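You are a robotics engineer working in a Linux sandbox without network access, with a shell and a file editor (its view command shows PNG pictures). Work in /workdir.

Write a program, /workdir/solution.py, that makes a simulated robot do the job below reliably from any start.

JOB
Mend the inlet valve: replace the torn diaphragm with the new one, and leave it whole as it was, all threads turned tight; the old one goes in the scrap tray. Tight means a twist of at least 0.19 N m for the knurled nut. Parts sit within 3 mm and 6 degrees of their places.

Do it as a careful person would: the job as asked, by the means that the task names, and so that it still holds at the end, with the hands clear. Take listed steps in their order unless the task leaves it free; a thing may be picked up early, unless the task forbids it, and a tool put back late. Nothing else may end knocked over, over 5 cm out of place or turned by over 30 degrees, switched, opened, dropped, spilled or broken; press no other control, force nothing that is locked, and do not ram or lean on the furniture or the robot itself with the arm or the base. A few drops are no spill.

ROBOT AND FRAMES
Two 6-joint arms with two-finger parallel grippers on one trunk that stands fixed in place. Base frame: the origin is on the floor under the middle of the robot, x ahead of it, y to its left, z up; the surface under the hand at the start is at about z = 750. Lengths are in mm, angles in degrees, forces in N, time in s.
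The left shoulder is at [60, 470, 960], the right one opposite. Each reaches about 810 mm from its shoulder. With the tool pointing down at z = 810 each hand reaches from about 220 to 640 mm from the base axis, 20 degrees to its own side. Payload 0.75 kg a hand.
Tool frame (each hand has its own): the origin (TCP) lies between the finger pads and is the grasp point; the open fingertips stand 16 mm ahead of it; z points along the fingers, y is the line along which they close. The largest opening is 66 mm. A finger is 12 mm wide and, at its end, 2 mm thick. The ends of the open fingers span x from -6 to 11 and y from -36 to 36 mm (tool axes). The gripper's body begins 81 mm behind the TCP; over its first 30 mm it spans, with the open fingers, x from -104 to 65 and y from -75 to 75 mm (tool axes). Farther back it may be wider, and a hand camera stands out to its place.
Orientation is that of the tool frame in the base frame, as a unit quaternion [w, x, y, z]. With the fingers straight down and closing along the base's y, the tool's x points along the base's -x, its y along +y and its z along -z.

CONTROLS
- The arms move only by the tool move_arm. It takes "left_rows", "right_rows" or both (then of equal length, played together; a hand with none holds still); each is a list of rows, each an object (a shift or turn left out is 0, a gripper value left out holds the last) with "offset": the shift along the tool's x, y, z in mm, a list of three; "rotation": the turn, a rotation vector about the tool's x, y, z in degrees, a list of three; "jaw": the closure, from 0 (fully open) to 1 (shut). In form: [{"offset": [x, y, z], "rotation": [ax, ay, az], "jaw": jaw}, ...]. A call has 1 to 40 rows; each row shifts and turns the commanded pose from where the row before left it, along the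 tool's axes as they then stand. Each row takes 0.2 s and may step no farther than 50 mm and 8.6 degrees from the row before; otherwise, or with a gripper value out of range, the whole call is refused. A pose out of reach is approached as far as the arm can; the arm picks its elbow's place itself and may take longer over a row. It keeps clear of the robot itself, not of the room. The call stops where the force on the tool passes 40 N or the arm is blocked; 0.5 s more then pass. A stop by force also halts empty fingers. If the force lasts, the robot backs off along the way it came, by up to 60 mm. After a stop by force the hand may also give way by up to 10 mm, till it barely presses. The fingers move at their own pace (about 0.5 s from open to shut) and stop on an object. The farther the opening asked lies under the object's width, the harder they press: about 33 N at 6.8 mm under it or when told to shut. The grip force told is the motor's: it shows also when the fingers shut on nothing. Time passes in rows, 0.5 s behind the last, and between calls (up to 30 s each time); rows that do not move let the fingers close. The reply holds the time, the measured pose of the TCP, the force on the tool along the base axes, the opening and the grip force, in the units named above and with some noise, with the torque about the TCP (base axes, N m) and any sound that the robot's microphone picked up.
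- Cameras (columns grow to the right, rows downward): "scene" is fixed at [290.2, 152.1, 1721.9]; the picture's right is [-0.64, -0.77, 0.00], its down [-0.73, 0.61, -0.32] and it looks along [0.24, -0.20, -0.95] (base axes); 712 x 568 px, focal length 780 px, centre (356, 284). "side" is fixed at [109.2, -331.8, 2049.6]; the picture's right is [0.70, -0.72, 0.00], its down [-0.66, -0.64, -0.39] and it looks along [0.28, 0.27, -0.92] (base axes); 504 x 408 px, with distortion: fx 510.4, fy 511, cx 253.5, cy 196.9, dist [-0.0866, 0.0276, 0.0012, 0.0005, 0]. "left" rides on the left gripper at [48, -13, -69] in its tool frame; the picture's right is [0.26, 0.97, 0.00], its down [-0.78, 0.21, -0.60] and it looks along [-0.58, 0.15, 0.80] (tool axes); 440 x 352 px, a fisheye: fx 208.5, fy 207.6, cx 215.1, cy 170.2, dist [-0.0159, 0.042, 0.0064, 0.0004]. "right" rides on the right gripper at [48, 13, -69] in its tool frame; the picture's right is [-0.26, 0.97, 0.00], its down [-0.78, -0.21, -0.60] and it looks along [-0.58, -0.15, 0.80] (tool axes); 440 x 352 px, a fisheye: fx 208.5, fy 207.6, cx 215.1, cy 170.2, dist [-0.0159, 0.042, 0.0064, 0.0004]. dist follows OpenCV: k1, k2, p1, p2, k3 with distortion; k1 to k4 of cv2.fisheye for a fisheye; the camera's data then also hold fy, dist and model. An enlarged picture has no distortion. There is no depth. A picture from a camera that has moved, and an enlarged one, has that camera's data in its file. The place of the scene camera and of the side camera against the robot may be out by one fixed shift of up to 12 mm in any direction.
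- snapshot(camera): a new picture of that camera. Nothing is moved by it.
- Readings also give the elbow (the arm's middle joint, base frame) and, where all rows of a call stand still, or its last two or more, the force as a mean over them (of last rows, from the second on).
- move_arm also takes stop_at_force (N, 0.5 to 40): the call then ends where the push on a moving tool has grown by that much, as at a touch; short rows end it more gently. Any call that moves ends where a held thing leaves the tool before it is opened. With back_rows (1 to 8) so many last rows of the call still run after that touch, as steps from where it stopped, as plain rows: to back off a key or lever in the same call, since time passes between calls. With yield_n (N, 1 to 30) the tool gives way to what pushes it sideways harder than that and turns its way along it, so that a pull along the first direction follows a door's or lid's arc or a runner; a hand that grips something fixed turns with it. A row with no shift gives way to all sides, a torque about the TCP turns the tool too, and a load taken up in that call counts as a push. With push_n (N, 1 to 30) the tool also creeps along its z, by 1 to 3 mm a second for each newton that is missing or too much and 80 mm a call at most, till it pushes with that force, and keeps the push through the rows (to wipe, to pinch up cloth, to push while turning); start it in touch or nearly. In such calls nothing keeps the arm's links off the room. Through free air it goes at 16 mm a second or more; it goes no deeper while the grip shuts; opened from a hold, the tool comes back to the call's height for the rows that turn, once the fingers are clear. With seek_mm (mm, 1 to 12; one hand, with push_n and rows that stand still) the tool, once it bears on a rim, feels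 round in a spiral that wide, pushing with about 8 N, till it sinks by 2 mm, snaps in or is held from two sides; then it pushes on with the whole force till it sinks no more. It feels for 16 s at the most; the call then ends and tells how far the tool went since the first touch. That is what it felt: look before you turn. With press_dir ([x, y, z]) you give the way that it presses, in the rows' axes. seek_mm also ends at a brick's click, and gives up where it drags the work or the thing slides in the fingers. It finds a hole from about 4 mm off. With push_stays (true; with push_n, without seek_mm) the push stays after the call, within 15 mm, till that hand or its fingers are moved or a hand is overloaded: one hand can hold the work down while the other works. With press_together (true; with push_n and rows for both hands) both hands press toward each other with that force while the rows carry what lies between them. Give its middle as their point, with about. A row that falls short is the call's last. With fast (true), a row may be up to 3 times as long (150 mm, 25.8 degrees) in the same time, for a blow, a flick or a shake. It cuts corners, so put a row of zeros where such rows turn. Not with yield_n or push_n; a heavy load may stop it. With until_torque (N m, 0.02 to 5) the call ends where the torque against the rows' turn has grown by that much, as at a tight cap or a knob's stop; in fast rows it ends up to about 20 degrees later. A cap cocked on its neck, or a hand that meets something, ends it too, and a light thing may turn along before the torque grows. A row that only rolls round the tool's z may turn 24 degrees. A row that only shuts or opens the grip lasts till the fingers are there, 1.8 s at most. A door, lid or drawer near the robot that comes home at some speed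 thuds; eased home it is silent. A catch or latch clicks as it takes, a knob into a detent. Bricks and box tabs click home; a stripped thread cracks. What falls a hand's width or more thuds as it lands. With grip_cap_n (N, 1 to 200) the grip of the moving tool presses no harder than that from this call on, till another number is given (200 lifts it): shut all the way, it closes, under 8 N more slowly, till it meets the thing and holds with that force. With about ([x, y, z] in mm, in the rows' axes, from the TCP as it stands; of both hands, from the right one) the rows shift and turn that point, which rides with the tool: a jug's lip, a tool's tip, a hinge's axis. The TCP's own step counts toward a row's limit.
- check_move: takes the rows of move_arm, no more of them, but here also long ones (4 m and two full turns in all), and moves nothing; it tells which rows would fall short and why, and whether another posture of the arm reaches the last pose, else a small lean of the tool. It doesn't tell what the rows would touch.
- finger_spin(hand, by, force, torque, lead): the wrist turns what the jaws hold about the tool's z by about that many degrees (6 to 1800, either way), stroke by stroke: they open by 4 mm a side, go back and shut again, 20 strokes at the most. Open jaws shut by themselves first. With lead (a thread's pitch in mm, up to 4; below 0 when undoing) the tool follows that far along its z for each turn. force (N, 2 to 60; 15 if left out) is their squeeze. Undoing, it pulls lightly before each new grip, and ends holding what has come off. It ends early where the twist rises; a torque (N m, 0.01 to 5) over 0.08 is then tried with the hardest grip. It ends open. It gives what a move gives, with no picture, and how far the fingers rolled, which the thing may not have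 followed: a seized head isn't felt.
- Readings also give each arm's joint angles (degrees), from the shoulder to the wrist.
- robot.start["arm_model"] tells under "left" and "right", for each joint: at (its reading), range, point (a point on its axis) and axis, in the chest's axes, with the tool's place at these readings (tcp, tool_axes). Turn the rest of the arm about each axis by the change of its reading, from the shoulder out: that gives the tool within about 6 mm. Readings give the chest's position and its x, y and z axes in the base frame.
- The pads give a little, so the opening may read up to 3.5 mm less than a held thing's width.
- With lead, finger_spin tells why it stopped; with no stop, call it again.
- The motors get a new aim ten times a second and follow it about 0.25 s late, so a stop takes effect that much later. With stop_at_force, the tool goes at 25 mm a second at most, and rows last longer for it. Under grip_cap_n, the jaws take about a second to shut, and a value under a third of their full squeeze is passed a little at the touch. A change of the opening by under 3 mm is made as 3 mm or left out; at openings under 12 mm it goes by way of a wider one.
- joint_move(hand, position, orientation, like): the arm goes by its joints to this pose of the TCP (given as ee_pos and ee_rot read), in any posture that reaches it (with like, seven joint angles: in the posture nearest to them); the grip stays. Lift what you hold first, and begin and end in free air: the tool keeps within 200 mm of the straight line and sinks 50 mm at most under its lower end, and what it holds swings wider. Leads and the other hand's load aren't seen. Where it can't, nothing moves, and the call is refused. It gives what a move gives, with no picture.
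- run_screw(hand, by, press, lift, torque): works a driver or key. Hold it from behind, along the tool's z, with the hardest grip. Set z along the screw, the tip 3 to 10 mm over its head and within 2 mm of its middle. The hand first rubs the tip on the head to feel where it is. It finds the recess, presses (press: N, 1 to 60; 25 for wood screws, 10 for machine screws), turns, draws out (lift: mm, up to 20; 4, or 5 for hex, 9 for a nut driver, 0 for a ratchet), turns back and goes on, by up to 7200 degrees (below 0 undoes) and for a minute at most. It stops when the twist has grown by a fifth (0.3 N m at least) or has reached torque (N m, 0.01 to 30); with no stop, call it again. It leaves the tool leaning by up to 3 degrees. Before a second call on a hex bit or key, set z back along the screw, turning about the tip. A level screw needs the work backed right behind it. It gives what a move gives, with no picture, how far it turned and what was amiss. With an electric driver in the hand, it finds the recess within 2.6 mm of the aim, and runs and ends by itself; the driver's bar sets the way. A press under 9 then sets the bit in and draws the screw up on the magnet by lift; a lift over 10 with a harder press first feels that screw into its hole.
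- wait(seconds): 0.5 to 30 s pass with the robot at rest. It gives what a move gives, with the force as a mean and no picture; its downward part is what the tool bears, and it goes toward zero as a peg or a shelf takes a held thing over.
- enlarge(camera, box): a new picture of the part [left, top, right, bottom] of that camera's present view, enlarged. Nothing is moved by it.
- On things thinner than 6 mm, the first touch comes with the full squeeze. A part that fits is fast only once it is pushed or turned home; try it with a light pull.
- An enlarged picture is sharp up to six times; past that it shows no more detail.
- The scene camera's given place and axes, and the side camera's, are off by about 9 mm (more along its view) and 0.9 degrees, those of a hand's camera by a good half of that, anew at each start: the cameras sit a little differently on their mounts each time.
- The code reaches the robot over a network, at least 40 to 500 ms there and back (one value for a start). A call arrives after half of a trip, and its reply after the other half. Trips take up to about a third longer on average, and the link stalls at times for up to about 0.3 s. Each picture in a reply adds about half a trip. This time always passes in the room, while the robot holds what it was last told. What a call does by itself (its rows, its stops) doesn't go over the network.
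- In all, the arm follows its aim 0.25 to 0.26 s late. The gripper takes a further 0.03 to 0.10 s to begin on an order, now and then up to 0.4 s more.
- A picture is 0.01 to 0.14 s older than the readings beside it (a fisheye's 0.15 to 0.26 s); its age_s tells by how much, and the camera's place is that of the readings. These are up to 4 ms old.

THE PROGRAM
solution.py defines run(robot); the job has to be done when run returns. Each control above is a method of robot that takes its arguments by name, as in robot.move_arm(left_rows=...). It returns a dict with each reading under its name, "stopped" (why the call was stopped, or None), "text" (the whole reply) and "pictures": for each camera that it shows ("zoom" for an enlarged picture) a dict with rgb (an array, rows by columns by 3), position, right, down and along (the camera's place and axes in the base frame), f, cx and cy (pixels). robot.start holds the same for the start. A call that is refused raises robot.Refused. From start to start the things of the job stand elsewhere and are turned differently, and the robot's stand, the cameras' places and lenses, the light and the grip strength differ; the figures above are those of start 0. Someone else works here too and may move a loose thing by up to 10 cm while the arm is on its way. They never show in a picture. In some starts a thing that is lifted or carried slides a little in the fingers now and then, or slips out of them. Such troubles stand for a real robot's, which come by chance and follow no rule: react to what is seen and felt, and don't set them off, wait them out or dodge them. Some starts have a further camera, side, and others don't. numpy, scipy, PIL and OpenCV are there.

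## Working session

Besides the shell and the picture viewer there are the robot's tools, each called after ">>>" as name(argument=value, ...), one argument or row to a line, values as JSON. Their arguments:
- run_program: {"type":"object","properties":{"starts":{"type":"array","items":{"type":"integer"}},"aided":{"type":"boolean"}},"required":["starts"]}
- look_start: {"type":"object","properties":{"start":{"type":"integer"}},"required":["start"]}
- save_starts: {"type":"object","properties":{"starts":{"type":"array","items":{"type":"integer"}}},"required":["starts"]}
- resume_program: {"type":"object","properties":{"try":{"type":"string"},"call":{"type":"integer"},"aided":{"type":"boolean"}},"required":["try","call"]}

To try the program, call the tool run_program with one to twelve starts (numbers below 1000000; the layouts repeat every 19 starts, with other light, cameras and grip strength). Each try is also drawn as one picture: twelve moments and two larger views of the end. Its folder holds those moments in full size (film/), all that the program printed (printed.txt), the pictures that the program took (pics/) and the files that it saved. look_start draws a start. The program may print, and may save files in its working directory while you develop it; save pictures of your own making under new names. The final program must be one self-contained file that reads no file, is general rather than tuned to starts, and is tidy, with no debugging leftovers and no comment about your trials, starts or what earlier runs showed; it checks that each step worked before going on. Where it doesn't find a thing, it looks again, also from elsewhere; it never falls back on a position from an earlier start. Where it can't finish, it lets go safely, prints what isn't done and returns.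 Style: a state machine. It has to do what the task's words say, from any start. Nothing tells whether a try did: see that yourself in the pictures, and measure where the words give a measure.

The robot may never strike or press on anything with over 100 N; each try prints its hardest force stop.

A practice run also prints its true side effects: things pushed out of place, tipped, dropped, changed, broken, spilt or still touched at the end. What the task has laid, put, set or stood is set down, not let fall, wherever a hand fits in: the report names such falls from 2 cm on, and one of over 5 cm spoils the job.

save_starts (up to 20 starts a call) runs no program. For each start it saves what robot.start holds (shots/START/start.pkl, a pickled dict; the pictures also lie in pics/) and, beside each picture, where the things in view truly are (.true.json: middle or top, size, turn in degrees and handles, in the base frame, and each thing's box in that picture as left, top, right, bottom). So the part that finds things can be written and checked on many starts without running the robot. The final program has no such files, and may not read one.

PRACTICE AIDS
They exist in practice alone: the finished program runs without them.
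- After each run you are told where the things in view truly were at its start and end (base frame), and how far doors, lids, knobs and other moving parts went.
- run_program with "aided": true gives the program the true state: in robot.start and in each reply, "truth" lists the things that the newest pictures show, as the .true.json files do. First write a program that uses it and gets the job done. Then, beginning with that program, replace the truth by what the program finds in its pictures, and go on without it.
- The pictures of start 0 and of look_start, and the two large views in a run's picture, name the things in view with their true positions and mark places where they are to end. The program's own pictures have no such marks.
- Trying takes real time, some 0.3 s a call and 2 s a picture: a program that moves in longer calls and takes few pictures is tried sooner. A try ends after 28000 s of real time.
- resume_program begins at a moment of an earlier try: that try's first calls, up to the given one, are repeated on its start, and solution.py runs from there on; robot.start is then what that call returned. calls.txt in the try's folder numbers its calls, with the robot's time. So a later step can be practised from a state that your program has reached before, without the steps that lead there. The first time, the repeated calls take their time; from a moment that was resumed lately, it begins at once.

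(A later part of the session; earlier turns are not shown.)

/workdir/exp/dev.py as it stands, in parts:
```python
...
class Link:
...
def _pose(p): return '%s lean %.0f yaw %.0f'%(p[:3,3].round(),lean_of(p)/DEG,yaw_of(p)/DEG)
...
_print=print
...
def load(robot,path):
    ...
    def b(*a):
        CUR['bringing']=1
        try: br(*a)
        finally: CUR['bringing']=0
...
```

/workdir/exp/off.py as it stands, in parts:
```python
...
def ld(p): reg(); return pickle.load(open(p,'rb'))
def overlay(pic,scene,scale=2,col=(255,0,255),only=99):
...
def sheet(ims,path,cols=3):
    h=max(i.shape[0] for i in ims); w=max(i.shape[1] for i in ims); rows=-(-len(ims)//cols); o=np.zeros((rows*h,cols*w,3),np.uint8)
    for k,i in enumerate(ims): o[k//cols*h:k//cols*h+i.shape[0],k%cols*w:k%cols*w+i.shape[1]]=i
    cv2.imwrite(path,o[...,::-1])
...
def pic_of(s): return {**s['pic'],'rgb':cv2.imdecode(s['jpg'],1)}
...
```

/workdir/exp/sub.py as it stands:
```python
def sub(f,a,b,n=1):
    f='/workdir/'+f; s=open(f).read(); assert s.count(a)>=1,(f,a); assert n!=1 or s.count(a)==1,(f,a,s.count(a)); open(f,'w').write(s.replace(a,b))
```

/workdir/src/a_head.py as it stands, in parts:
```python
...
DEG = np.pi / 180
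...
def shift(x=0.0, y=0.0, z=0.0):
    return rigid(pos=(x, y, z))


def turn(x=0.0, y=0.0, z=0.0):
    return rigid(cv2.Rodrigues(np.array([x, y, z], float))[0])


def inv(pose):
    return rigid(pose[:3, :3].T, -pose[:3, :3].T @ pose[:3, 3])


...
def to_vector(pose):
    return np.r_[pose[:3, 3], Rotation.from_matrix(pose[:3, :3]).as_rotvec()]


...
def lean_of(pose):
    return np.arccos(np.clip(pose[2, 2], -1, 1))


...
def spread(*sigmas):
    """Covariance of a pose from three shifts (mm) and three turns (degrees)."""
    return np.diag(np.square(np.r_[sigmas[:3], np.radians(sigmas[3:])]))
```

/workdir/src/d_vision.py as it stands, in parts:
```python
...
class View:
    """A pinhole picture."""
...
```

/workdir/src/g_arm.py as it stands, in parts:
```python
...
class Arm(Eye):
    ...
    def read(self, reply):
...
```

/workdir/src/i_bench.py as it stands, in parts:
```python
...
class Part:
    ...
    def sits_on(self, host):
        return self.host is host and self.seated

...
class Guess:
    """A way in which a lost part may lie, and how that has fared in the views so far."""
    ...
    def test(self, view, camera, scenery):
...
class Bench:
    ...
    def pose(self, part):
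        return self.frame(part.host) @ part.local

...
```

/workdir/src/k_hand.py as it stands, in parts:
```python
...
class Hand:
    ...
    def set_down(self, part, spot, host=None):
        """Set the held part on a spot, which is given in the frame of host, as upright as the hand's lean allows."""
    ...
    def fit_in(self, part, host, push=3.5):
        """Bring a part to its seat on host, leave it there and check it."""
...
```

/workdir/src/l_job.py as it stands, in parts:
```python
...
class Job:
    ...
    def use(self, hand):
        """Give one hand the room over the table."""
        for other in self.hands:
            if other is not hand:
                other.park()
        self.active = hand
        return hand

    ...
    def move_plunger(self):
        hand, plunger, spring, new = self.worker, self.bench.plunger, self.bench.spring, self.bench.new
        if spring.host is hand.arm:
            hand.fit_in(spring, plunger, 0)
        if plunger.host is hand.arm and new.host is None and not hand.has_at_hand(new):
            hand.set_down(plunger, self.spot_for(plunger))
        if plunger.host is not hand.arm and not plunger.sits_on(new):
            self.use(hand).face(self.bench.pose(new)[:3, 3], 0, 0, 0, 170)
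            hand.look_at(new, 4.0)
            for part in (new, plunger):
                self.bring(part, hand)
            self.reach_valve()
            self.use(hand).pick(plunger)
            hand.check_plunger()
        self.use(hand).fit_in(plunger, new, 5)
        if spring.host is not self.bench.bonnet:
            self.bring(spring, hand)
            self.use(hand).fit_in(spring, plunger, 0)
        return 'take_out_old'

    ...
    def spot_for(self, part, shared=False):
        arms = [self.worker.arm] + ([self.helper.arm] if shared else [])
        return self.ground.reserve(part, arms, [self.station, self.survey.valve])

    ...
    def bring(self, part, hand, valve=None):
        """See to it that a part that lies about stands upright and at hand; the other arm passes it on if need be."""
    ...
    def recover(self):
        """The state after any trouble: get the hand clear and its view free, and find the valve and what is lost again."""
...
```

```bash
cd /workdir && cat src/e_eyes.py | sed -n 1,100p; cat exp/off.py | head -60; sed -n 150,220p exp/dev.py
```

```text
# ---------------------------------------------------------------- cameras, and searching their pictures

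TONE_SCALE = np.float32([0.45, 0.14, 0.2])
EDGE_WEIGHT = 3.0
PICTURE_AGE = 0.3   # a picture is up to this many seconds older than its readings, so the arm rests as long before it


def camera_pose(picture):
    axes = np.transpose([picture['right'], picture['down'], picture['along']])
    return rigid(Rotation.from_matrix(axes).as_matrix(), picture['position'])


def camera_pixels(picture, points):
    """Where points, given in a camera's frame, lie in its plain picture."""
    side = np.maximum(np.hypot(points[..., 0], points[..., 1]), 1e-6)
    terms = picture.get('dist', np.zeros(4))
    if picture.get('model') == 'fisheye':
        angle = np.arctan2(side, points[..., 2])
        radius = angle * (1 + sum(k * angle ** (2 * n + 2) for n, k in enumerate(terms)))
    else:
        slope = np.minimum(side / np.maximum(points[..., 2], 1e-3), 1.5)
        radius = slope * (1 + terms[0] * slope ** 2 + terms[1] * slope ** 4)
    focal = np.array([picture['f'], picture.get('fy', picture['f'])])
    return points[..., :2] * (radius / side)[..., None] * focal + [picture['cx'] - 0.5, picture['cy'] - 0.5]


def template(solids, pose, eye, pitch):
    """Points on and just round a model, and the features that they show on wood and on the bare table."""
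    corners = apply(pose, corners_of(solids))
    middle = corners.mean(0)
    rim = int(np.linalg.norm(corners - middle, axis=1).max() / pitch) + 5
    right = unit(np.cross(middle - eye, [0.8, 0.6, 0.0]))
    down = unit(np.cross(middle - eye, right))
    line = np.arange(-rim, rim + 1) * pitch
    rays = unit(middle - eye + line[:, None, None] * right + line[None, :, None] * down)
    far, stuff = (a.reshape(rays.shape[:2]) for a in cast([(solids, shift(*-eye) @ pose)], rays.reshape(-1, 3)))
    hit = np.isfinite(far)
    depth = np.where(hit, far, cv2.erode(np.minimum(far, 1e6), np.ones((7, 7))))
    edge = cv2.morphologyEx(np.uint8(stuff), cv2.MORPH_GRADIENT, np.ones((3, 3))) > 0
    chosen = np.random.default_rng(0).permutation(np.argwhere(depth < 1e6))[:260]
    chosen = tuple(chosen.T)
    features = [np.c_[STUFF_MEAN[np.where(hit, stuff, STUFF_NAMES.index(ground))[chosen]] / TONE_SCALE,
                      0.8 * EDGE_WEIGHT * edge[chosen]] for ground in ('wood', 'table')]
    return eye + rays[chosen] * depth[chosen][:, None], np.float32(features).transpose(1, 2, 0)


class Snapshot:
    """A camera's whole picture, in which things are looked up by their places in the room."""

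    def __init__(self, picture, camera):
        self.picture, self.camera = picture, camera

    def features(self, blur):
        """Each pixel's tone, and how much of an edge lies near it."""
        tone = log_colour(cv2.GaussianBlur(np.float32(self.picture['rgb']), (0, 0), blur)) / TONE_SCALE
        step = np.sum(np.square(cv2.morphologyEx(tone, cv2.MORPH_GRADIENT, np.ones((2 * int(blur + 1) + 1,) * 2))), axis=2)
        return np.dstack([tone, EDGE_WEIGHT * step / (step + 0.5)])

    def layer(self, image, xs, ys, height):
        """What an image of this picture's size holds on a level grid; zero out of view."""
        grid = np.dstack(np.broadcast_arrays(xs[:, None], ys[None], height))
        pixels = np.float32(camera_pixels(self.picture, apply(inv(self.camera), grid)))
        return cv2.remap(image, pixels[..., 0], pixels[..., 1], cv2.INTER_LINEAR)

    def likeness(self, solids, around, reach, yaws, pitch):
        """How much the picture looks like the model, for each turn and each level shift from the pose around."""
        eye, origin = self.camera[:3, 3], around[:3, 3]
        features = self.features(max(0.4 * pitch * self.picture['f'] / np.linalg.norm(origin - eye), 0.6))
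        templates = [template(solids, around @ turn(z=yaw), eye, pitch) for yaw in yaws]
        cells = [np.rint((points - origin) / pitch).astype(int) for points, _ in templates]
        steps, rim = int(reach / pitch), np.abs(np.vstack(cells)[:, :2]).max()
        line = np.arange(-steps - rim, steps + rim + 1) * pitch
        layers = {level: self.layer(features, origin[0] + line, origin[1] + line, origin[2] + level * pitch)
                  for level in np.unique(np.vstack(cells)[:, 2])}
        energies = {level: np.sum(np.square(layer), axis=2) for level, layer in layers.items()}
        scores = []
        for places, (_, wanted) in zip(cells, templates):
            wanted = wanted - wanted.mean(0)
            total = energy = agreement = 0
            for (row, column, level), weights in zip(places, wanted):
                window = np.s_[rim + row:rim + row + 2 * steps + 1, rim + column:rim + column + 2 * steps + 1]
                seen = np.ascontiguousarray(layers[level][window])
                total, energy = total + seen, energy + energies[level][window]
                agreement = agreement + seen.reshape(-1, 4) @ weights
            variance = energy.ravel() - np.sum(np.square(total), axis=2).ravel() / len(places)
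            score = 2 * agreement / (variance[:, None] + np.sum(np.square(wanted), axis=(0, 1)))
            scores.append(score.max(1).reshape(energy.shape))
        return np.array(scores)

    def likely_poses(self, solids, around, reach, swing, count=4):
        """The scores and poses, on the level of around and within reach (mm) and swing (degrees) of it, of the best matches."""
        size = radius_of(solids)
        pitch, step = float(np.clip(size / 13, 2.5, 8)), float(np.clip(900 / size, 3, 15))
        yaws = np.linspace(-swing, swing, 2 * round(swing / step) + 1) * DEG
        scores = self.likeness(solids, around, reach, yaws, pitch)
        line = (np.arange(scores.shape[1]) - scores.shape[1] // 2) * pitch
        best = scores.max()
        for _ in range(count):
# offline: gives all src + dev names, and ld(path)
import glob,os
os.environ['OMP_NUM_THREADS']='1'
_n=__name__; __name__='<run_path>'
for _f in sorted(glob.glob('/workdir/src/[a-z]_*.py'))+['/workdir/exp/dev.py']: exec(compile(open(_f).read(),_f,'exec'))
def ld(p): reg(); return pickle.load(open(p,'rb'))
def overlay(pic,scene,scale=2,col=(255,0,255),only=99):
    v=View(pic); im=cv2.resize(pic['rgb'],None,fx=scale,fy=scale,interpolation=cv2.INTER_CUBIC)
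    for i,(m,p) in enumerate(scene[:only]):
        import copy
        mm=[copy.copy(s) for s in m]
        for s in mm: s.fit=True
        e=Edges(v,mm,p,[x for j,x in enumerate(scene) if j!=i],spacing=3,guard=1.0)
        for q in (v.project(apply(p,e.points))+.5)*scale-.5: cv2.circle(im,(int(round(q[0]*8)),int(round(q[1]*8))),5,col,-1,cv2.LINE_AA,3)
    return im
def sheet(ims,path,cols=3):
    h=max(i.shape[0] for i in ims); w=max(i.shape[1] for i in ims); rows=-(-len(ims)//cols); o=np.zeros((rows*h,cols*w,3),np.uint8)
    for k,i in enumerate(ims): o[k//cols*h:k//cols*h+i.shape[0],k%cols*w:k%cols*w+i.shape[1]]=i
    cv2.imwrite(path,o[...,::-1])
def geofit(obs,build,P,free,iters=3,width=2.0,fixpose=False,verbose=True):
    """obs: list of dict(view,pose,others,key,prior,guess); build(P,key)->solids"""
    for it in range(iters):
        keys={o['key'] for o in obs}
        base={k:build(P,k) for k in keys}
        pert={n:{k:build({**P,n:P[n]+0.05},k) for k in keys} for n in free}
        H=np.zeros((len(free),)*2);g=np.zeros(len(free));store=[];res=[]
        for o in obs:
            v=o['view'];S=base[o['key']]; e=Edges(v,S,o['pose'],o['others'])
            if len(e.points)<10: store.append(None); continue
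            px,J=edge_slopes(v,e,o['pose']); off,w=edge_offsets(v,e,px,width*1.5)
            w=np.minimum(w/0.4,1)/(1+(off/width)**2)**2/1.5**2; res.append(off[w>0.1])
            G=np.zeros((len(px),len(free))); si=e.origin[:,0].astype(int)
            for j,n in enumerate(free):
                for s in np.unique(si):
                    m=si==s; C=pert[n][o['key']][s].corners; a=C[e.origin[m,1].astype(int)]; b=C[e.origin[m,2].astype(int)]
                    G[m,j]=np.sum((a+e.origin[m,3:4]*(b-a)-e.points[m])*J[m,:3],1)/0.05
            F=np.linalg.inv(o['prior']); A=J.T@(w[:,None]*J)+F; B=J.T@(w[:,None]*G); a=J.T@(w*off)-F@to_vector(inv(o['guess'])@o['pose'])
            Ai=np.linalg.inv(A); H+=G.T@(w[:,None]*G)-B.T@Ai@B; g+=G.T@(w*off)-B.T@Ai@a; store.append((Ai,B,a))
        H+=np.eye(len(free))*1.0
        d=np.linalg.solve(H,g)
        for n,x in zip(free,d): P[n]+=x
        for o,s in zip(obs,store):
            if s: o['pose']=o['pose']@from_vector(s[0]@(s[2]-s[1]@d))
    sd=np.sqrt(np.diag(np.linalg.inv(H)))
    if verbose: print('med res %.2f'%np.median(np.abs(np.concatenate(res))),' '.join('%s=%.2f(%.2f)'%(n,P[n],s) for n,s in zip(free,sd)))
def pic_of(s): return {**s['pic'],'rgb':cv2.imdecode(s['jpg'],1)}
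def show(run,ids,cols=4,scale=.75):
    S=ld(f'/workdir/runs/{run}/shots.pkl')
    ims=[cv2.resize(overlay(pic_of(S[i]),[(S[i]['solids'],S[i]['fit'].pose)]+list(S[i]['others']),1,only=1),None,fx=scale,fy=scale,interpolation=cv2.INTER_AREA) for i in ids]
    for i,im in zip(ids,ims): cv2.putText(im,str(i),(3,14),0,.5,(0,255,0),1)
    sheet(ims,'/tmp/o.png',min(cols,len(ims))); return S
def moves(run,step=3):
    S=ld(f'/workdir/runs/{run}/shots.pkl'); last=None; out=[]
    for i,s in enumerate(S):
        b=[t for t in s['truth'] or [] if 'body' in t['name']]
        if b:
            c=np.r_[b[0]['centre'][:2],b[0]['yaw']]
            if last is None or np.abs(c-last).max()>=step: out.append('@%d %d,%d,%d'%(s['call'],*c)); last=c
    _print(run,'; '.join(out))
def found_img(s,scale=2):
        except job.setbacks as t:
            print(item,'FAILED',t,'from',t0); job.leave()
        except Exception as e:
            tb=traceback.extract_tb(e.__traceback__); print('CRASH',repr(e)[:200],' < '.join('%s:%d'%(f.name,f.lineno) for f in tb[::-1])); break
        dump()
    job.leave(); job.worker.scan(job.survey.valve[:3,3]+[-60,-80,0]); dump()
def where(job,tag):
    l=CUR['link']
    for cam in [c.name for c in job.cameras]+['left','right']:
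        r=l.snapshot(camera=cam)
        _print(tag,cam,[(t['name'],t.get('centre'),t.get('size')) for t in r.get('truth') or [] if 'spring' in t['name'] or 'bonnet' in t['name']])
def corner(job,plan):
    """lay the yoke by the stand with an end grip, then fetch it"""
    h,b=job.worker,job.bench; y=b.yoke; job.state=job.interrupted='build_up'
    for x,yy,yaw in plan:
        t0=CUR['link'].n
        try:
            goal=upright(x,yy,floor_at(b,np.array([x,yy])),yaw*DEG); best=None
            here=y.local; y.local=goal; g=h.best_pinch(y)[1]; y.local=here
            best=(np.inf,) if g is None else min([(h.effort(here@turn(z=f)@g)+h.hindrance(y,turn(z=f)@g),turn(z=f)@g,goal@turn(z=f)) for f in (0,np.pi)],key=lambda c:c[0])
            if CUR.get('dry'): print(x,yy,yaw,best[0],g is not None and (apply(g,[0,0,PINCH])[0],lean_of(g@DOWN)/DEG)); continue
            if not np.isfinite(best[0]): print('cannot lay',x,yy,yaw); continue
            job.use(h).pick(y,best[1]); tool=lambda:h.tool_for(y,best[2])
            h.go_over(tool()); h.arm.step_to(shift(z=30)@tool()); h.check_load(y); h.arm.settle(shift(z=10)@tool(),2,2.5,3); h.arm.sink(shift(z=-3)@tool()); h.let_go(y,None)
            b.lose(y); job.state='recover'; job.recover(); print('found',_pose(y.local),'at hand',h.has_at_hand(y))
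            job.bring(y,h); print((x,yy,yaw),'ok',_pose(y.local),'from',t0)
        except job.setbacks as t:
            print((x,yy,yaw),'FAILED',t,'from',t0); job.leave()
        dump()
    job.state='build_up'
    return job
def endgrip(job,plan):
    h,y=job.worker,job.bench.yoke
    for along,lean in plan:
        t0=CUR['link'].n
        g=h.handiest([turn(z=f)@shift(along)@h.grasp_on(y,w,(lean if w else -lean)*DEG) for f in (0,np.pi) for w in (0,np.pi)],lambda g:h.effort(y.local@g)+h.hindrance(y,g))
        try: h.pick(y,g); h.set_down(y,job.spot_for(y)); print((along,lean),'ok',_pose(y.local),'from',t0)
        except job.setbacks as t: print((along,lean),'FAILED',t,'from',t0); job.leave()
        dump()
    return job
def probe(robot):
    job=load(robot,'/workdir/runs/065_start166/s0500_strip.pkl'); hand=job.worker; arm=hand.arm; b=job.bench
    grasp=hand.best_pinch(b.bonnet)[1]; pose=b.pose(b.bonnet)@grasp
    hand.go_over(pose@shift(z=-52),48); arm.step_to(pose@shift(z=-52))
    def ask(p):
        s=to_vector(inv(arm.chain.pose(arm.aim))@arm.chain.pose(arm.angles_for(p)))
        return arm.robot.check_move(right_rows=[{'offset':s[:3].tolist(),'rotation':np.degrees(s[3:]).tolist()}])
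    r=ask(pose); _print('CHECK',{k:v for k,v in r.items() if 'left' not in k and 'right' not in k})
    r=ask(shift(x=80)@pose); _print('CHECK',r['text'])
    arm.step_to(pose@shift(z=-24)); r=CUR['link'].last; _print(list(r)); _print(r['text'][:500])
def probe2(robot):
    job=begin(robot); rng=np.random.default_rng(1); out=[]
    for hand in job.hands: hand.park()
    for hand,count in zip(job.hands,(1100,300)):
        arm=hand.arm; arm.travel(upright(380,200*arm.sign,1000)@DOWN); arm.fix_aim(); n=0
        while n<count:
            way=rng.uniform(0,2*np.pi); lean=rng.choice([0,rng.uniform(0,42),rng.uniform(25,42)])*DEG
            p=shift(rng.uniform(190,340),arm.sign*rng.uniform(-150,600),rng.choice([765,790,rng.uniform(760,960)]))@turn(lean*np.cos(way),lean*np.sin(way))@turn(z=rng.uniform(0,2*np.pi))@DOWN
            if not arm.reaches(p,18): continue
            n+=1; goal=arm.angles_for(p); over=arm.swung(goal,p[2,3]+120)
            poses=[arm.chain.pose(a) for a in list(np.linspace(arm.aim,over,5))+[goal]]
            steps=[to_vector(inv(a)@b) for a,b in zip(poses,poses[1:])]
            try: t=robot.check_move(**{arm.name+'_rows':[{'offset':s[:3].tolist(),'rotation':np.degrees(s[3:]).tolist()} for s in steps]})['text']
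            except robot.Refused as e: t='REFUSED '+str(e)
            out.append((arm.name,p,goal,t))
        hand.park()
    pickle.dump(out,open('probe.pkl','wb'))
def butter(job,count,span=16):
    """practice only: let parts fall at random moments of some carries"""
    link=CUR['link']; rng=np.random.default_rng([int(abs(v)*10) for v in link.start['right_ee_pos']+link.start['right_wrist_force']])
    picks=set(rng.choice(span,count,replace=False).tolist()); st=dict(n=-1,left=None)
```

```bash
cd /workdir && cat > exp/perch.py <<'EOF'
exec(open('/workdir/exp/off.py').read())
class R: start={}; Refused=Exception
X=ld('/workdir/runs/068_start111/exams.pkl'); e=X[2]
_print([(t['name'],t.get('centre'),t.get('size'),t.get('yaw')) for t in e['truth'] if t['name'] in ('yoke','valve body','coil') or 'yoke' in t['name']])
st=sorted(glob.glob('/workdir/runs/068_start111/s0*recover.pkl')); _print(st[:2])
job=load(R,st[0]); b=job.bench; part=b.yoke; CUR.clear()
seat=job.survey.valve@part.seat
_print('seat',_pose(seat),'last',_pose(part.local))
sights=[(View(pic_of(v)),v['cam'],v['others']) for v in e['views']]
rng=np.random.default_rng(0); gs=[]; t=time.process_time()
for i in range(150):
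    p=seat@shift(*rng.uniform([-15,-15,10],[15,15,25]))@turn(z=rng.uniform(-30,30)*DEG)@turn(rng.uniform(-30,30)*DEG,rng.uniform(-12,12)*DEG)
    g=Guess(part,(part.solids,None),p,spread(4,4,5,7,7,7))
    for s in sights: g.test(*s)
    gs.append(g)
_print(time.process_time()-t)
for g in sorted(gs,key=lambda g:-g.merit)[:12]: _print(g.merit,'%.2f'%g.trust,(to_vector(inv(seat)@g.pose)/U).round())
g=max(gs,key=lambda g:g.merit)
sheet([overlay(pic_of(v),[(part.solids,inv(v['cam'])@g.pose)],1,only=1) for v in e['views']],'/tmp/o.png')
EOF
python3 -W ignore exp/perch.py
```

```text
[('yoke plate', [411.0, -62.0, 868.0], [100.0, 30.0, 8.0], -71.0)]
['/workdir/runs/068_start111/s0384_recover.pkl', '/workdir/runs/068_start111/s0570_recover.pkl']
seat [415. -62. 852.] lean 0 yaw -71 last [ -3. -11.  89.] lean 143 yaw -108
23.48461359
354 0.90 [-1. -6. 13. 56.  1. -0.]
341 0.89 [-1. -6. 13. 56.  1. -0.]
270 0.78 [-1. -6. 13. 57.  1. -0.]
131 0.68 [-0. -6.  7. 53. -4.  2.]
61 0.58 [ 9. -6. 11. 55. -3.  1.]
56 0.57 [-12.  -6.   9.  54.  -2.   1.]
39 0.55 [-8. -7. 16. 57. -7.  3.]
31 0.65 [ 9. -5. -2. 50.  1. -0.]
27 0.58 [ -1. -13.  17. -33.  -2.  -1.]
15 0.55 [  0. -11.   4.   0. -18.  -3.]
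15 0.61 [ -1.  -7.   3. -19.   0.   0.]
6 0.61 [ -1.  -7.   3. -19.  -0.   0.]
```

View /tmp/o.png

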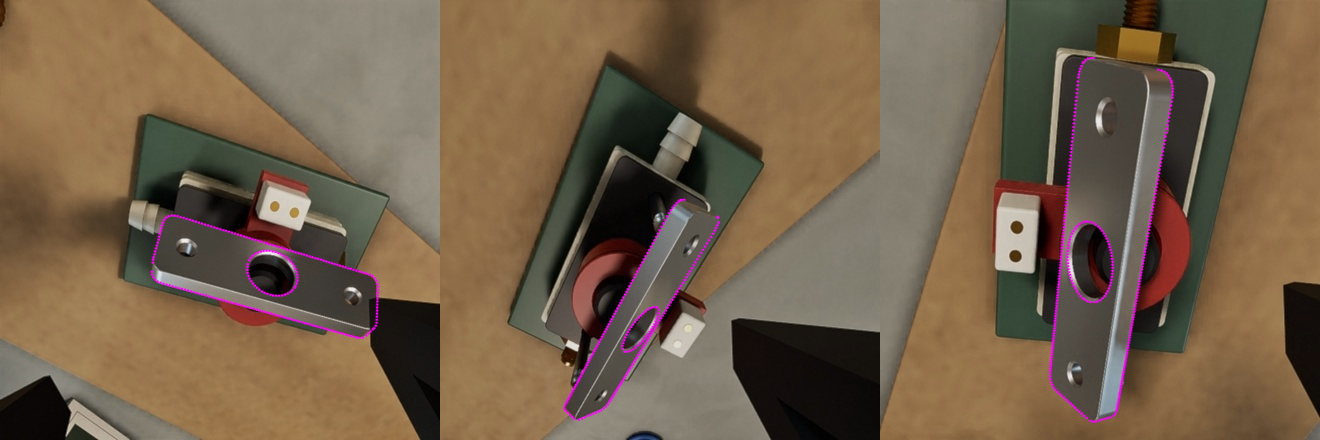

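```bash
cd /workdir && grep -n "" runs/068_start108/trace.txt | sed -n '/ 540 /,$p' | grep -v "see#\|exam#\|settle" | cut -c1-140 | head -50
```

```text
345: 540 PRINT DRILL new diaphragm [ 489. -188.  913.]
346: 540 PRINT build_up: something has slipped out of the right hand
347: 540 === STATE recover t 888
348: 542   jaw 26 26.1
350: 556   strays [[500.0, -247.0, 765.0], [670.0, 120.0, 756.0], [560.0, -9.0, 765.0], [725.0, 211.0, 756.0], [348.0, -515.0, 756.0], [453.
351: 556 EXAMINE right new diaphragm t 914
355: 566   refined 349 -> 349 [ 500. -256.  780.] lean 110 yaw -83
356: 566 FOUND new diaphragm [ 500. -256.  780.] lean 110 yaw -83 on None 349 0.86
357: 566 EXAMINE right spring t 939
361: 587   strays [[600.0, -31.0, 765.0], [673.0, 62.0, 756.0], [196.0, -435.0, 756.0], [458.0, 196.0, 756.0], [222.0, -542.0, 756.0], [326.
362: 587 EXAMINE right spring t 984
366: 602 EXAMINE left spring t 1015
368: 615 EXAMINE right spring t 1042
370: 625 EXAMINE right spring t 1060
374: 636   refined 114 -> 114 [ 480. -195.  778.] lean 95 yaw -77
375: 636 FOUND spring [ 480. -195.  778.] lean 95 yaw -77 on None 114 0.83
376: 636 === STATE build_up t 1084
377: 636 === STATE move_plunger t 1084
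378: 636   pinch right inf False
379: 636   pinch left inf False
380: 636 PRINT move_plunger: no hand gets at the spring
381: 636 === STATE recover t 1084
382: 638   jaw 66.0 66.0
384: 643 EXAMINE right spring t 1098
388: 653   refined 119 -> 119 [ 473. -185.  778.] lean 88 yaw -66
389: 653 FOUND spring [ 473. -185.  778.] lean 88 yaw -66 on None 119 0.80
390: 653 === STATE move_plunger t 1118
391: 653   pinch right 10.8 lean 48 slant 40
392: 653   pinch left inf False
393: 653   spot spring [ 552. -380.  760.]
394: 653 PICK right spring t 1118
398: 665   jaw 0 10.8
402: 668 SET_DOWN right spring t 1139
407: 676   sink left 3.8 [0.6 0.8] F 9.5
408: 678   jaw 26 25.8
409: 679 EXAMINE right spring t 1158
413: 690   refined -9 -> -9 [ 548. -379.  767.] lean 92 yaw 166
414: 690   refined 85 -> 85 [ 554. -381.  760.] lean 5 yaw -3
415: 690 FOUND spring [ 554. -381.  760.] lean 5 yaw -3 on None 85 0.80
416: 690 PICK right spring t 1179
422: 703   jaw 0 10.8
426: 706 INSERT right spring t 1203
427: 706 PRINT move_plunger: the right arm does not reach far enough
428: 706 === STATE recover t 1203
430: 711 === STATE move_plunger t 1210
431: 711 PICK right spring t 1210
432: 711 INSERT right spring t 1210
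433: 711 PRINT move_plunger: the right arm does not reach far enough
434: 711 === STATE recover t 1210
436: 715 === STATE move_plunger t 1214
```

```bash
cd /workdir && cat src/a_head.py src/g_arm.py
```

```text
"""Mend the inlet valve: strip it, swap the diaphragm, build it up again and tighten the nuts.

The arms are soft and their readings are off by millimetres and degrees, so every grasp and every
fit is steered by the hand's camera: small 3-D models of the parts are fitted to the edges in its
pictures. Lengths are in mm; angles are in radians unless a name or a call says degrees.
"""
import copy
import itertools
import time

import cv2
import numpy as np
from scipy.spatial.transform import Rotation

DEG = np.pi / 180


class Trouble(Exception):
    """A step did not work out. part is the thing, if any, that has to be looked for before the next try."""

    def __init__(self, message, part=None):
        super().__init__(message)
        self.part = part


# ---------------------------------------------------------------- poses (4 x 4 matrices)

def rigid(rot=None, pos=None):
    pose = np.eye(4)
    if rot is not None:
        pose[:3, :3] = rot
    if pos is not None:
        pose[:3, 3] = pos
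    return pose


def shift(x=0.0, y=0.0, z=0.0):
    return rigid(pos=(x, y, z))


def turn(x=0.0, y=0.0, z=0.0):
    return rigid(cv2.Rodrigues(np.array([x, y, z], float))[0])


def inv(pose):
    return rigid(pose[:3, :3].T, -pose[:3, :3].T @ pose[:3, 3])


def from_vector(vec):
    return shift(*vec[:3]) @ turn(*vec[3:])


def to_vector(pose):
    return np.r_[pose[:3, 3], Rotation.from_matrix(pose[:3, :3]).as_rotvec()]


def apply(pose, points):
    return np.asarray(points, float) @ pose[:3, :3].T + pose[:3, 3]


def unit(vec):
    return vec / np.maximum(np.linalg.norm(vec, axis=-1, keepdims=True), 1e-12)


def wrap(angle, period=2 * np.pi):
    return (angle + period / 2) % period - period / 2


def yaw_of(pose):
    return np.arctan2(pose[1, 0], pose[0, 0])


def lean_of(pose):
    return np.arccos(np.clip(pose[2, 2], -1, 1))


def upright(x, y, z, yaw=0.0):
    return shift(x, y, z) @ turn(z=yaw)


def levelled(pose):
    return upright(*pose[:3, 3], yaw_of(pose))


def apart(first, second):
    """The level distance between points."""
    return np.linalg.norm(np.asarray(first)[..., :2] - np.asarray(second)[..., :2], axis=-1)


def spread(*sigmas):
    """Covariance of a pose from three shifts (mm) and three turns (degrees)."""
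    return np.diag(np.square(np.r_[sigmas[:3], np.radians(sigmas[3:])]))


# ---------------------------------------------------------------- one arm

FULL_OPENING = 66.0
DOWN = turn(y=np.pi)
# How far each joint's command leads it against friction, and how quickly its sag under weight is learnt.
FRICTION = np.radians([0.14, 0.8, 0.28, 0.22, 0.22, 0.2])
SAG_GAIN = np.array([0.1, 0.7, 0.6, 0.2, 0.2, 0.1])
STIRRED = np.radians([0.04, 0.06, 0.06, 0.1, 0.1, 0.15])
STIFFNESS = np.array([1250, 6000, 4200, 1300, 3000, 170]) / DEG   # N mm for a radian
# The hand's hull in the tool's frame, from its back down to the fingertips and up the camera's side: x, half the width and z.
HULL_CORNERS = [(-115, 55, -135), (-104, 55, -105), (-18, 75, -66), (3, 36, 16), (20, 75, -66), (70, 35, -60), (70, 55, -150)]
HULL = np.vstack([np.linspace(a, b, 17) * [1, side, 1] for a, b in zip(HULL_CORNERS, HULL_CORNERS[1:]) for side in (-1, 0, 1)])


class Arm(Eye):
    """Moves one arm in true poses: the motors' readings plus the offsets that the survey has found."""

    def __init__(self, robot, side):
        super().__init__(robot, side)
        start = robot.start
        self.sign = 1 if side == 'left' else -1
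        self.chain = Chain(start['arm_model'][side], rigid(np.transpose(start['chest axes']), start['chest position']))
        self.offsets = np.zeros(6)
        self.read(start)
        self.told_mount = self.mount = inv(self.tool) @ camera_pose(self.lens)
        self.aim = self.angles.copy()
        self.aim_known = False
        self.berth = 0.0   # how far the hull is kept from the robot's stand; it grows when a move falls short
        self.sag, self.friction = np.radians([0, -0.6, -0.2, 0, 0, 0]), FRICTION.copy()

    def read(self, reply):
        side = self.name
        w, x, y, z = reply[side + '_ee_rot']
        self.angles = np.radians(np.array(reply[side + '_joint angles'])[JOINTS])
        self.sharpen(rigid(Rotation.from_quat([x, y, z, w]).as_matrix(), reply[side + '_ee_pos']), 0.05 * DEG)
        self.opening = reply[side + '_opening']
        self.force = np.array(reply.get(side + '_mean force', reply[side + '_wrist_force']))
        self.moment = np.array(reply[side + '_moment'])
        return reply

    def sharpen(self, told, doubt):
        """Correct the joint angles, which are known within doubt, by a reading of the tool's pose."""
        pose, slopes, _ = self.chain.solve(self.angles)
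        weights = 1 / np.array([0.1, 0.1, 0.1, 0.001, 0.001, 0.001])
        matrix = np.vstack([slopes * weights[:, None], np.eye(6) / doubt])
        wanted = np.r_[pose_gap(pose, told) * weights, np.zeros(6)]
        self.angles = self.angles + np.linalg.lstsq(matrix, wanted, rcond=None)[0]

    @property
    def tool(self):
        return self.chain.pose(self.angles + self.offsets)

    @property
    def camera(self):
        return self.tool @ self.mount

    def angles_for(self, pose):
        """The readings at which the tool truly has this pose."""
        angles = self.chain.angles(pose)
        if angles is None:
            raise Trouble(f'a pose is out of the {self.name} arm\'s reach')
        angles -= self.offsets
        return np.r_[angles[:5], wrap(angles[5])]

    def reaches(self, pose, elbow, wrist=20.0, roll=165.0):
        """Whether the arm can take a pose in its usual posture. The least bends and the greatest roll are in degrees."""
        angles = self.chain.angles(pose)
        if angles is None:
            return False
        angles = wrap(angles - self.offsets) / DEG
        return np.all(angles > [-165, -98, elbow, -100, wrist, -roll]) and np.all(angles < [165, 66, 165, 100, 121, roll])

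    def leeway(self, pose):
        """How far the hand stays off the robot's stand, both where it truly is and where the motors read it."""
        points = np.vstack([apply(tool, HULL) for tool in (pose, self.chain.pose(self.angles_for(pose)))])
        return STAND[0].gaps(points).min() - self.berth

    def eased(self, pose):
        """The pose, with the fingers leant outward as far as it takes to keep the elbow bent."""
        axis = unit(np.cross(pose[:3, 3] - self.chain.shoulder, [0, 0, 1]))
        for lean in np.arange(0, 45, 3) * DEG:
            leant = rigid(turn(*axis * lean)[:3, :3] @ pose[:3, :3], pose[:3, 3])
            if self.reaches(leant, 30, 8, 181):
                return leant
        return pose

    def rolled(self, pose, roll):
        """The pose, turned about the tool's axis till the last joint reads roll."""
        return self.chain.pose(np.r_[self.angles_for(pose)[:5], roll] + self.offsets)

    def play(self, aims, jaw=None, free=True, **options):
        """Command a list of joint angles, one row each. Gives the reason for a stop, or None."""
        if np.any(np.array(aims) < self.chain.range[:, 0]) or np.any(np.array(aims) > self.chain.range[:, 1]):
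            raise Trouble(f'a pose is beyond the {self.name} arm\'s joints')
        before, trend = self.angles, aims[-1] - ([self.aim] + list(aims))[max(len(aims) - 4, 0)]
        for first in range(0, len(aims), 40):
            batch = [self.aim] + list(aims[first:first + 40])
            poses = [self.chain.pose(aim) for aim in batch]
            steps = [to_vector(inv(a) @ b) for a, b in zip(poses, poses[1:])]
            steps = [np.r_[np.zeros(5), self.chain.roll_way * (b[5] - a[5])] if np.array_equal(a[:5], b[:5]) else step
                     for a, b, step in zip(batch, batch[1:], steps)]
            rows = [{'offset': step[:3].tolist(), 'rotation': np.degrees(step[3:]).tolist()} for step in steps]
            if jaw is not None:
                rows[0]['jaw'] = float(np.clip(1 - jaw / FULL_OPENING, 0, 1))
            reply = self.read(self.robot.move_arm(**{self.name + '_rows': rows}, **options))
            self.aim = batch[-1].copy()
            stop = reply['stopped']
            if not stop and ('out of reach' in reply['text'] or np.abs(self.aim - self.angles)[:5].max() > 8 * DEG):
                stop, self.berth = 'it falls short of its aim', min(self.berth + 5, 15)
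            if stop:
                self.lose_aim()
                if 'left the tool' in stop:
                    raise Trouble(f'something has slipped out of the {self.name} hand')
                return stop
        if free and self.aim_known:
            self.learn(self.angles - before, trend)
        return None

    def learn(self, went, trend):
        """A joint that has just moved in free air shows the lead it needs; one that stuck shows a bound."""
        way = np.sign(went)
        moved = (np.abs(went) > STIRRED) & (went * trend > 0)
        load = self.aim - self.angles - self.sag
        error = np.where(moved, load - way * self.friction, load - np.clip(load, -self.friction, self.friction))
        self.sag = self.sag + SAG_GAIN * error
        more = 0.12 * error * np.where(moved, way, np.sign(load))
        self.friction = np.clip(self.friction + more, 0.5 * FRICTION, 1.8 * FRICTION)

    def lose_aim(self):
        """After a stop the command lies near the tool, but it is not told where."""
        self.aim, self.aim_known = self.angles.copy(), False

    def fix_aim(self):
        """Rows add up small errors. In free air, make the command known again by giving it outright."""
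        pose = self.chain.pose(self.aim)
        x, y, z, w = Rotation.from_matrix(pose[:3, :3]).as_quat()
        try:
            self.read(self.robot.joint_move(hand=self.name, position=pose[:3, 3].tolist(), orientation=[w, x, y, z],
                                            like=np.insert(np.degrees(self.aim), 2, 0.0).tolist()))
            self.aim_known = True
        except self.robot.Refused:
            pass

    def open_to(self, opening, **options):
        return self.play([self.aim], jaw=opening, free=False, **options)

    def roll_to(self, angle, pace=23.5, **options):
        """Turn the last joint alone."""
        count = max(1, int(np.ceil(abs(angle - self.aim[5]) / (pace * DEG))))
        return self.play([np.r_[self.aim[:5], a] for a in np.linspace(self.aim[5], angle, count + 1)[1:]], free=False, **options)

    def line(self, end, pace=20.0, swing=6.0):
        """Joint angles along the straight way from the present command to the command end."""
        start, goal = self.chain.pose(self.aim), self.chain.pose(end)
        gap = pose_gap(start, goal)
        count = int(max(1, np.ceil(np.linalg.norm(gap[:3]) / pace), np.ceil(np.linalg.norm(gap[3:]) / (swing * DEG))))
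        aims = []
        for part in np.arange(1, count) / count:
            near = self.aim + part * (end - self.aim)
            pose = rigid(turn(*gap[3:] * part)[:3, :3] @ start[:3, :3], start[:3, 3] + gap[:3] * part)
            found = self.chain.angles(pose, near)
            aims.append(near if found is None else found)
        return aims + [end]

    def swing_to(self, end, jaw=None, pace=35.0):
        """Go by the joints to the command end, easing in and out and not dipping on the way."""
        start = self.aim
        poses = [self.chain.pose(start + part * (end - start)) for part in np.linspace(0, 1, 9)]
        gaps = np.array([pose_gap(a, b) for a, b in zip(poses, poses[1:])])
        need = max(np.linalg.norm(gaps[:, :3], axis=1).max() / pace, np.linalg.norm(gaps[:, 3:], axis=1).max() / (7.5 * DEG))
        speeds = np.r_[0.35, 0.7, np.ones(max(int(np.ceil(8 * need - 2.1)), 0)), 0.7, 0.35]
        aims = []
        for part in np.cumsum(speeds) / speeds.sum():
            aim = start + part * (end - start)
            pose = self.chain.pose(aim)
            dip = poses[0][2, 3] + part * (poses[-1][2, 3] - poses[0][2, 3]) - pose[2, 3]
            raised = self.chain.angles(shift(z=dip) @ pose, aim) if dip > 1 else None
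            aims.append(aim if raised is None else raised)
        return self.play(aims, jaw)

    def lead(self, goal):
        """The command that brings each joint to goal against its friction and its sag."""
        way = goal - self.angles
        held = np.clip(self.aim - goal - self.sag, -0.5 * self.friction, 0.5 * self.friction)
        return goal + self.sag + np.where(np.abs(way) > STIRRED, np.sign(way) * self.friction, held)

    def step_to(self, pose, pace=20.0, jaw=None, **options):
        """Go straight to a true pose."""
        return self.play(self.line(self.lead(self.angles_for(pose)), pace), jaw, **options)

    def travel(self, pose, jaw=None):
        """Go through free air to a true pose."""
        goal = self.angles_for(pose)
        self.fix_aim()
        stop = self.swing_to(self.lead(goal), jaw)
        if stop:
            raise Trouble(f'the {self.name} arm was stopped on its way: {stop}')

    def rise(self, height, pace=12.0):
        """Go straight up to a height."""
        pose = self.tool
        if height > pose[2, 3] + 1:
            self.step_to(self.eased(shift(z=height - pose[2, 3]) @ pose), pace)

    def relax(self):
        """Stay, without pressing on anything."""
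        self.play(self.line(self.angles + self.sag, 8.0, 3.0), free=False)

    def settle(self, pose, across=0.7, height=1.5, tries=11):
        """The joints stick and slip, so step towards a pose again and again. Gives the gap that is left."""
        for number in range(tries):
            gap = pose_gap(self.tool, pose) / max(0.7 + 0.12 * number, 1)
            if np.hypot(*gap[:2]) < across and abs(gap[2]) < height and np.linalg.norm(gap[3:]) < 1.5 * DEG:
                break
            if self.step_to(pose, 8.0) or self.force[2] > 24:
                break
        return pose_gap(self.tool, pose)[:3]

    def swung(self, angles, height):
        """The joint angles with the shoulder alone turned till the tool is at a height."""
        angles = angles.copy()
        for _ in range(2):
            pose, slopes, _ = self.chain.solve(angles + self.offsets)
            angles[1] += (height - pose[2, 3]) / slopes[2, 1]
        return angles

    def poise(self, pose, gap, across, tries=9):
        """Hover over a pose where a dip of the shoulder alone will lead to it."""
        hover = self.swung(self.angles_for(pose), pose[2, 3] + gap)
        for number in range(tries):
            miss = pose_gap(self.chain.pose(self.swung(self.angles, pose[2, 3]) + self.offsets), pose)
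            level = abs(self.tool[2, 3] - pose[2, 3] - gap) < 0.5 * gap
            if level and np.hypot(*miss[:2]) < across * (1 + 0.1 * number) and np.linalg.norm(miss[3:]) < 1.5 * DEG:
                break
            if self.play(self.line(self.lead(hover), 8.0)):
                break

    def dip(self, height):
        """Go down a few millimetres by the shoulder alone, which keeps the other joints from slipping."""
        start, end = self.angles + self.sag, self.swung(self.angles, height) + self.sag
        lead = np.sign(end - start) * self.friction
        self.play([start] + list(np.linspace(start + 0.6 * lead, end + lead, 5)), free=False)
        if self.tool[2, 3] > height + 1.5 and self.aim_known:
            self.play(list(np.linspace(self.aim, self.aim + self.swung(self.angles, height) - self.angles, 4)[1:]), free=False)

    def sink(self, pose, stride=9.0, lag=5.0):
        """Go down to a pose in strides, but no farther than where something bears the tool. Gives the height left."""
        above = self.tool[2, 3] - pose[2, 3]
        for height in np.linspace(above, 0, max(int(np.ceil(above / stride)), 1) + 1)[1:]:
            stop = self.step_to(shift(z=height) @ pose, 4.0, free=False)
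            if stop or self.tool[2, 3] - pose[2, 3] - height > lag:
                break
        return self.tool[2, 3] - pose[2, 3]

    def shove(self, force, lever, twist):
        """Push with a force (N) that acts at lever from the TCP, and turn by twist about the upright."""
        slopes = self.chain.solve(self.angles + self.offsets)[1]
        way = np.linalg.solve(slopes, np.r_[unit(force[:2]), np.zeros(4)])
        bend = slopes.T @ np.r_[force, 0, 0, np.cross(lever, force)[2]] / STIFFNESS
        end = self.angles + self.sag + np.clip(way / (0.05 * DEG), -1, 1) * self.friction + bend
        end += np.linalg.solve(slopes, np.r_[np.zeros(5), twist])
        return self.play(self.line(end, 6.0, 2.0), free=False)

    def note_pose(self, picture):
        self.sharpen(camera_pose(picture) @ inv(self.told_mount), 0.15 * DEG)

    def own_parts(self):
        return [(finger_solids(max(self.opening, 0.0)), inv(self.mount))]
```

```bash
cd /workdir && python3 - <<'EOF'
exec(open('exp/sub.py').read())
sub('src/l_job.py',"""        if spring.host is hand.arm:
            hand.fit_in(spring, plunger, 0)
        if plunger.host is hand.arm and new""","""        if spring.host is hand.arm and lean_of(self.bench.pose(plunger)) > 6 * DEG:
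            hand.set_down(spring, self.spot_for(spring))
        if spring.host is hand.arm:
            hand.fit_in(spring, plunger, 0)
        if plunger.host is hand.arm and new""")
sub('src/l_job.py',"""        if spring.host is not self.bench.bonnet:
            self.bring(spring, hand)
            self.use(hand).fit_in(spring, plunger, 0)
""","""        if spring.host is not self.bench.bonnet and not spring.sits_on(plunger):
            for part in (new, spring):
                self.bring(part, hand)
            self.use(hand).fit_in(spring, plunger, 0)
""")
EOF
./build.sh "drive(begin(robot))" && timeout 550 python3 -W ignore exp/mock.py 3 2>&1 | tail -5; cat build.sh; awk 'length>130{print FILENAME": "FNR}' src/*.py
```

```text
The valve is mended, its nuts took 0.35 and 0.35 N m, and the torn diaphragm lies in the scrap tray. @744
mock 3 t 1102 calls 744
#!/bin/bash
# build.sh 'python expr using robot' (dev) ;  build.sh  (final)
cd /workdir
if [ -z "$1" ]; then cat src/[a-z]_*.py > solution.py; else (cat src/[a-z]_*.py exp/dev.py; printf '\ndef run(robot):\n    %s\n' "$1") > solution.py; fi
python3 -m py_compile solution.py
```

```bash
cd /workdir && ls runs/068_start108/*.pkl | grep s06 && ./build.sh "drive(load(robot,'/workdir/runs/068_start108/s0653_move_plunger.pkl'),'run_nuts_down')"
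```

```text
runs/068_start108/s0636_build_up.pkl
runs/068_start108/s0636_move_plunger.pkl
runs/068_start108/s0636_recover.pkl
runs/068_start108/s0653_move_plunger.pkl
```

>>> resume_program(
  try="068_start108",
  call=653,
  aided=true,
)

```text
start 108: the program ran to its end; ended at 1861 s after 404 calls; force stops 1, the hardest at 40 N; side effects: none; picture: runs/069_start108/film.png
truly, at the start (base frame, mm): inlet valve body middle [492.0, -106.0, 816.0], turned -116.0 degrees; new diaphragm middle [487.0, -376.0, 770.0], turned 169.0 degrees; valve bonnet middle [492.0, -106.0, 832.0], turned -116.0 degrees; spacer ring middle [492.0, -106.0, 819.0], turned -116.0 degrees; solenoid coil middle [481.0, -101.0, 839.0], turned -116.0 degrees; yoke plate middle [492.0, -106.0, 857.0], turned -116.0 degrees; coil plug middle [460.0, -90.0, 842.0], turned -116.0 degrees; knurled nut middle [508.0, -72.0, 869.0], turned -116.0 degrees; knurled nut middle [475.0, -140.0, 869.0], turned -116.0 degrees; inlet scrap top [448.0, 85.0, 763.0], turned -90.0 degrees; scrap tray middle [448.0, 85.0, 770.0], turned -90.0 degrees; inlet valve parts board middle [507.0, -130.0, 754.0], turned -90.0 degrees
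truly, at the end (base frame, mm): inlet valve body middle [465.0, -128.0, 816.0], turned -115.0 degrees; new diaphragm middle [464.0, -503.0, 761.0], turned -111.0 degrees; plunger middle [494.0, -228.0, 765.0], turned -159.0 degrees; return spring middle [549.0, -379.0, 765.0], turned -16.0 degrees; valve bonnet middle [301.0, -133.0, 781.0], turned -120.0 degrees; spacer ring middle [301.0, -133.0, 768.0], turned -120.0 degrees; solenoid coil middle [293.0, -242.0, 765.0], turned -90.0 degrees; yoke plate middle [538.0, -282.0, 763.0], turned -150.0 degrees; coil plug middle [270.0, -242.0, 768.0], turned -90.0 degrees; knurled nut middle [447.0, -307.0, 766.0], turned -24.0 degrees; knurled nut middle [348.0, -321.0, 757.0], turned -20.0 degrees; torn diaphragm middle [297.0, -34.0, 761.0], turned -119.0 degrees; inlet scrap top [447.0, 85.0, 763.0], turned -90.0 degrees; teal napkin middle [619.0, -606.0, 769.0], its own corners [[691.0, -614.0, 752.0], [665.0, -687.0, 751.0], [624.0, -636.0, 799.0], [642.0, -522.0, 751.0]], 26% lying open; inlet valve parts board middle [507.0, -131.0, 754.0], turned -90.0 degrees; green shorts middle [702.0, 378.0, 781.0], its own corners (two of the hem, then the upper outer ends) [[743.0, 425.0, 751.0], [636.0, 405.0, 751.0], [624.0, 394.0, 784.0], [699.0, 484.0, 752.0]], the middle of its top edge [622.0, 344.0, 807.0], 22% lying open
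move_plunger: the plunger is not where it was @745
move_plunger: the hand does not get down to the plunger @807
move_plunger: the hand does not get down to the plunger @883
move_plunger: the grip on the plunger is 15.0 mm wide @926
move_plunger: the hand does not get down to the plunger @969
move_plunger: the hand does not get down to the plunger @1011
move_plunger: the hand does not get down to the plunger @1051
Not done: the new diaphragm is not fitted; the bonnet is not fitted; the spacer ring is not fitted; the coil is not fitted; the yoke is not fitted; the nuts are not tightened; the torn diaphragm is not in the scrap tray; move_plunger was given up. @1057
```

```bash
cd /workdir && grep -v "see#\|exam#" runs/069_start108/trace.txt | cut -c1-130 | sed -n 1,95p
```

```text
 653 === STATE move_plunger t 1118
 653   pinch right 32.6 lean 108 slant 2
 653   pinch left inf False
 653   spot new diaphragm [ 444. -500.  751.]
 653 PICK right new diaphragm t 1118
 664   settle [-0.7  0.9  0. ]
 665   jaw 0 16.8
 668 SET_DOWN right new diaphragm t 1140
 674   settle [-0.1  0.5  1.4]
 676   sink left 6.1 [ 1.8 -0.7] F 12.7
 678   jaw 30 29.7
 679 EXAMINE right new diaphragm t 1159
 690   refined -101 -> -101 [ 459. -496.  774.] lean 129 yaw 153
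 690   refined 463 -> 463 [ 465. -505.  754.] lean 0 yaw 1
 690 FOUND new diaphragm [ 465. -505.  754.] lean 0 yaw 1 on None 463 0.79
 690   pinch right 10.8 lean 48 slant 40
 690   pinch left inf False
 690   spot spring [ 552. -380.  760.]
 690 PICK right spring t 1181
 698   settle [0.2 0.1 1.2]
 699   jaw 0 10.8
 702 SET_DOWN right spring t 1202
 708   settle [-0.2 -0.3 -0.5]
 710   sink left 4.0 [0.6 0.7] F 10.5
 712   jaw 26 25.8
 713 EXAMINE right spring t 1222
 724   refined -6 -> -6 [ 552. -387.  766.] lean 87 yaw 78
 724   refined 94 -> 94 [ 553. -382.  760.] lean 3 yaw 1
 724 FOUND spring [ 553. -382.  760.] lean 3 yaw 1 on None 94 0.87
 724 PICK right spring t 1243
 735   settle [ 0.2 -0.6  0.9]
 736   jaw 0 10.8
 739 INSERT right spring t 1266
 745 PRINT move_plunger: the plunger is not where it was
 745 === STATE recover t 1274
 745   spot spring [ 552. -380.  760.]
 745 SET_DOWN right spring t 1274
 751   settle [-0.3  1.5 -0.4]
 753   sink left 1.1 [-0.7 -1.2] F 5.8
 754   sink left 3.5 [-0.5 -1.2] F 9.7
 756   jaw 26 25.8
 763 EXAMINE right plunger t 1300
 774   refined -30 -> -30 [ 472. -512.  759.] lean 3 yaw 0
 783   strays [[490.0, -241.0, 765.0], [242.0, -90.0, 756.0], [789.0, -249.0, 756.0], [749.0, 71.0, 756.0], [419.0, -5.0, 765.0], 
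 783 EXAMINE right plunger t 1343
 793   refined -50 -> -50 [ 493. -240.  755.] lean 17 yaw -1
 793   refined 230 -> 230 [ 499. -246.  765.] lean 91 yaw -142
 793 FOUND plunger [ 499. -246.  765.] lean 91 yaw -142 on None 230 0.79
 793 === STATE move_plunger t 1366
 796   pinch right 25.7 lean 96 slant 5
 796   pinch left inf False
 796   spot plunger [ 420. -404.  760.]
 796 PICK right plunger t 1373
 807   settle [-2.9  0.5 -4. ]
 807 PRINT move_plunger: the hand does not get down to the plunger
 807 === STATE recover t 1390
 809   jaw 38 37.5
 824   strays [[497.0, -238.0, 765.0], [766.0, 73.0, 756.0], [529.0, 158.0, 765.0], [194.0, -443.0, 756.0], [657.0, -33.0, 756.0],
 824 EXAMINE right plunger t 1420
 834   refined -20 -> -20 [ 496. -237.  757.] lean 10 yaw 0
 834   refined 68 -> 68 [ 498. -248.  762.] lean 93 yaw -95
 836 EXAMINE left plunger t 1448
 847   refined -62 -> -62 [749.  95. 765.] lean 86 yaw 121
 847   refined -55 -> -55 [732.  31. 760.] lean 0 yaw -0
 847 EXAMINE left plunger t 1470
 862 EXAMINE right plunger t 1503
 872   refined 101 -> 101 [ 498. -250.  758.] lean 94 yaw -133
 872 FOUND plunger [ 498. -250.  758.] lean 94 yaw -133 on None 101 0.77
 872 === STATE move_plunger t 1522
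 875   pinch right 25.7 lean 96 slant 2
 875   pinch left inf False
 875   spot plunger [ 420. -404.  760.]
 875 PICK right plunger t 1529
 883   settle [-1.6  1.1 -6.7]
 883 PRINT move_plunger: the hand does not get down to the plunger
 883 === STATE recover t 1543
 885   jaw 38.4 38.1
 900   strays [[498.0, -238.0, 765.0], [767.0, 73.0, 756.0], [531.0, 158.0, 765.0], [194.0, -441.0, 756.0], [659.0, -36.0, 756.0],
 900 EXAMINE right plunger t 1574
 910   refined 110 -> 110 [ 499. -246.  767.] lean 93 yaw -75
 910 FOUND plunger [ 499. -246.  767.] lean 93 yaw -75 on None 110 0.73
 910 === STATE move_plunger t 1595
 913   pinch right 26.1 lean 99 slant 6
 913   pinch left inf False
 913   spot plunger [ 420. -404.  760.]
 913 PICK right plunger t 1601
 925   settle [-0.6 -0.4 -2.7]
 926   STOP stopped in row 1 (right hand): the force on the tool passed its limit at 40 N (the readings are from
 926   jaw 0 15.0
 926 PRINT move_plunger: the grip on the plunger is 15.0 mm wide
 926 === STATE recover t 1620
 928   jaw 26 26.4
 943   strays [[503.0, -234.0, 765.0], [765.0, 73.0, 756.0], [526.0, 159.0, 765.0], [194.0, -440.0, 756.0], [656.0, -30.0, 756.0],
 943 EXAMINE right plunger t 1651
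 953   refined 3 -> 3 [ 499. -231.  753.] lean 11 yaw -1
```

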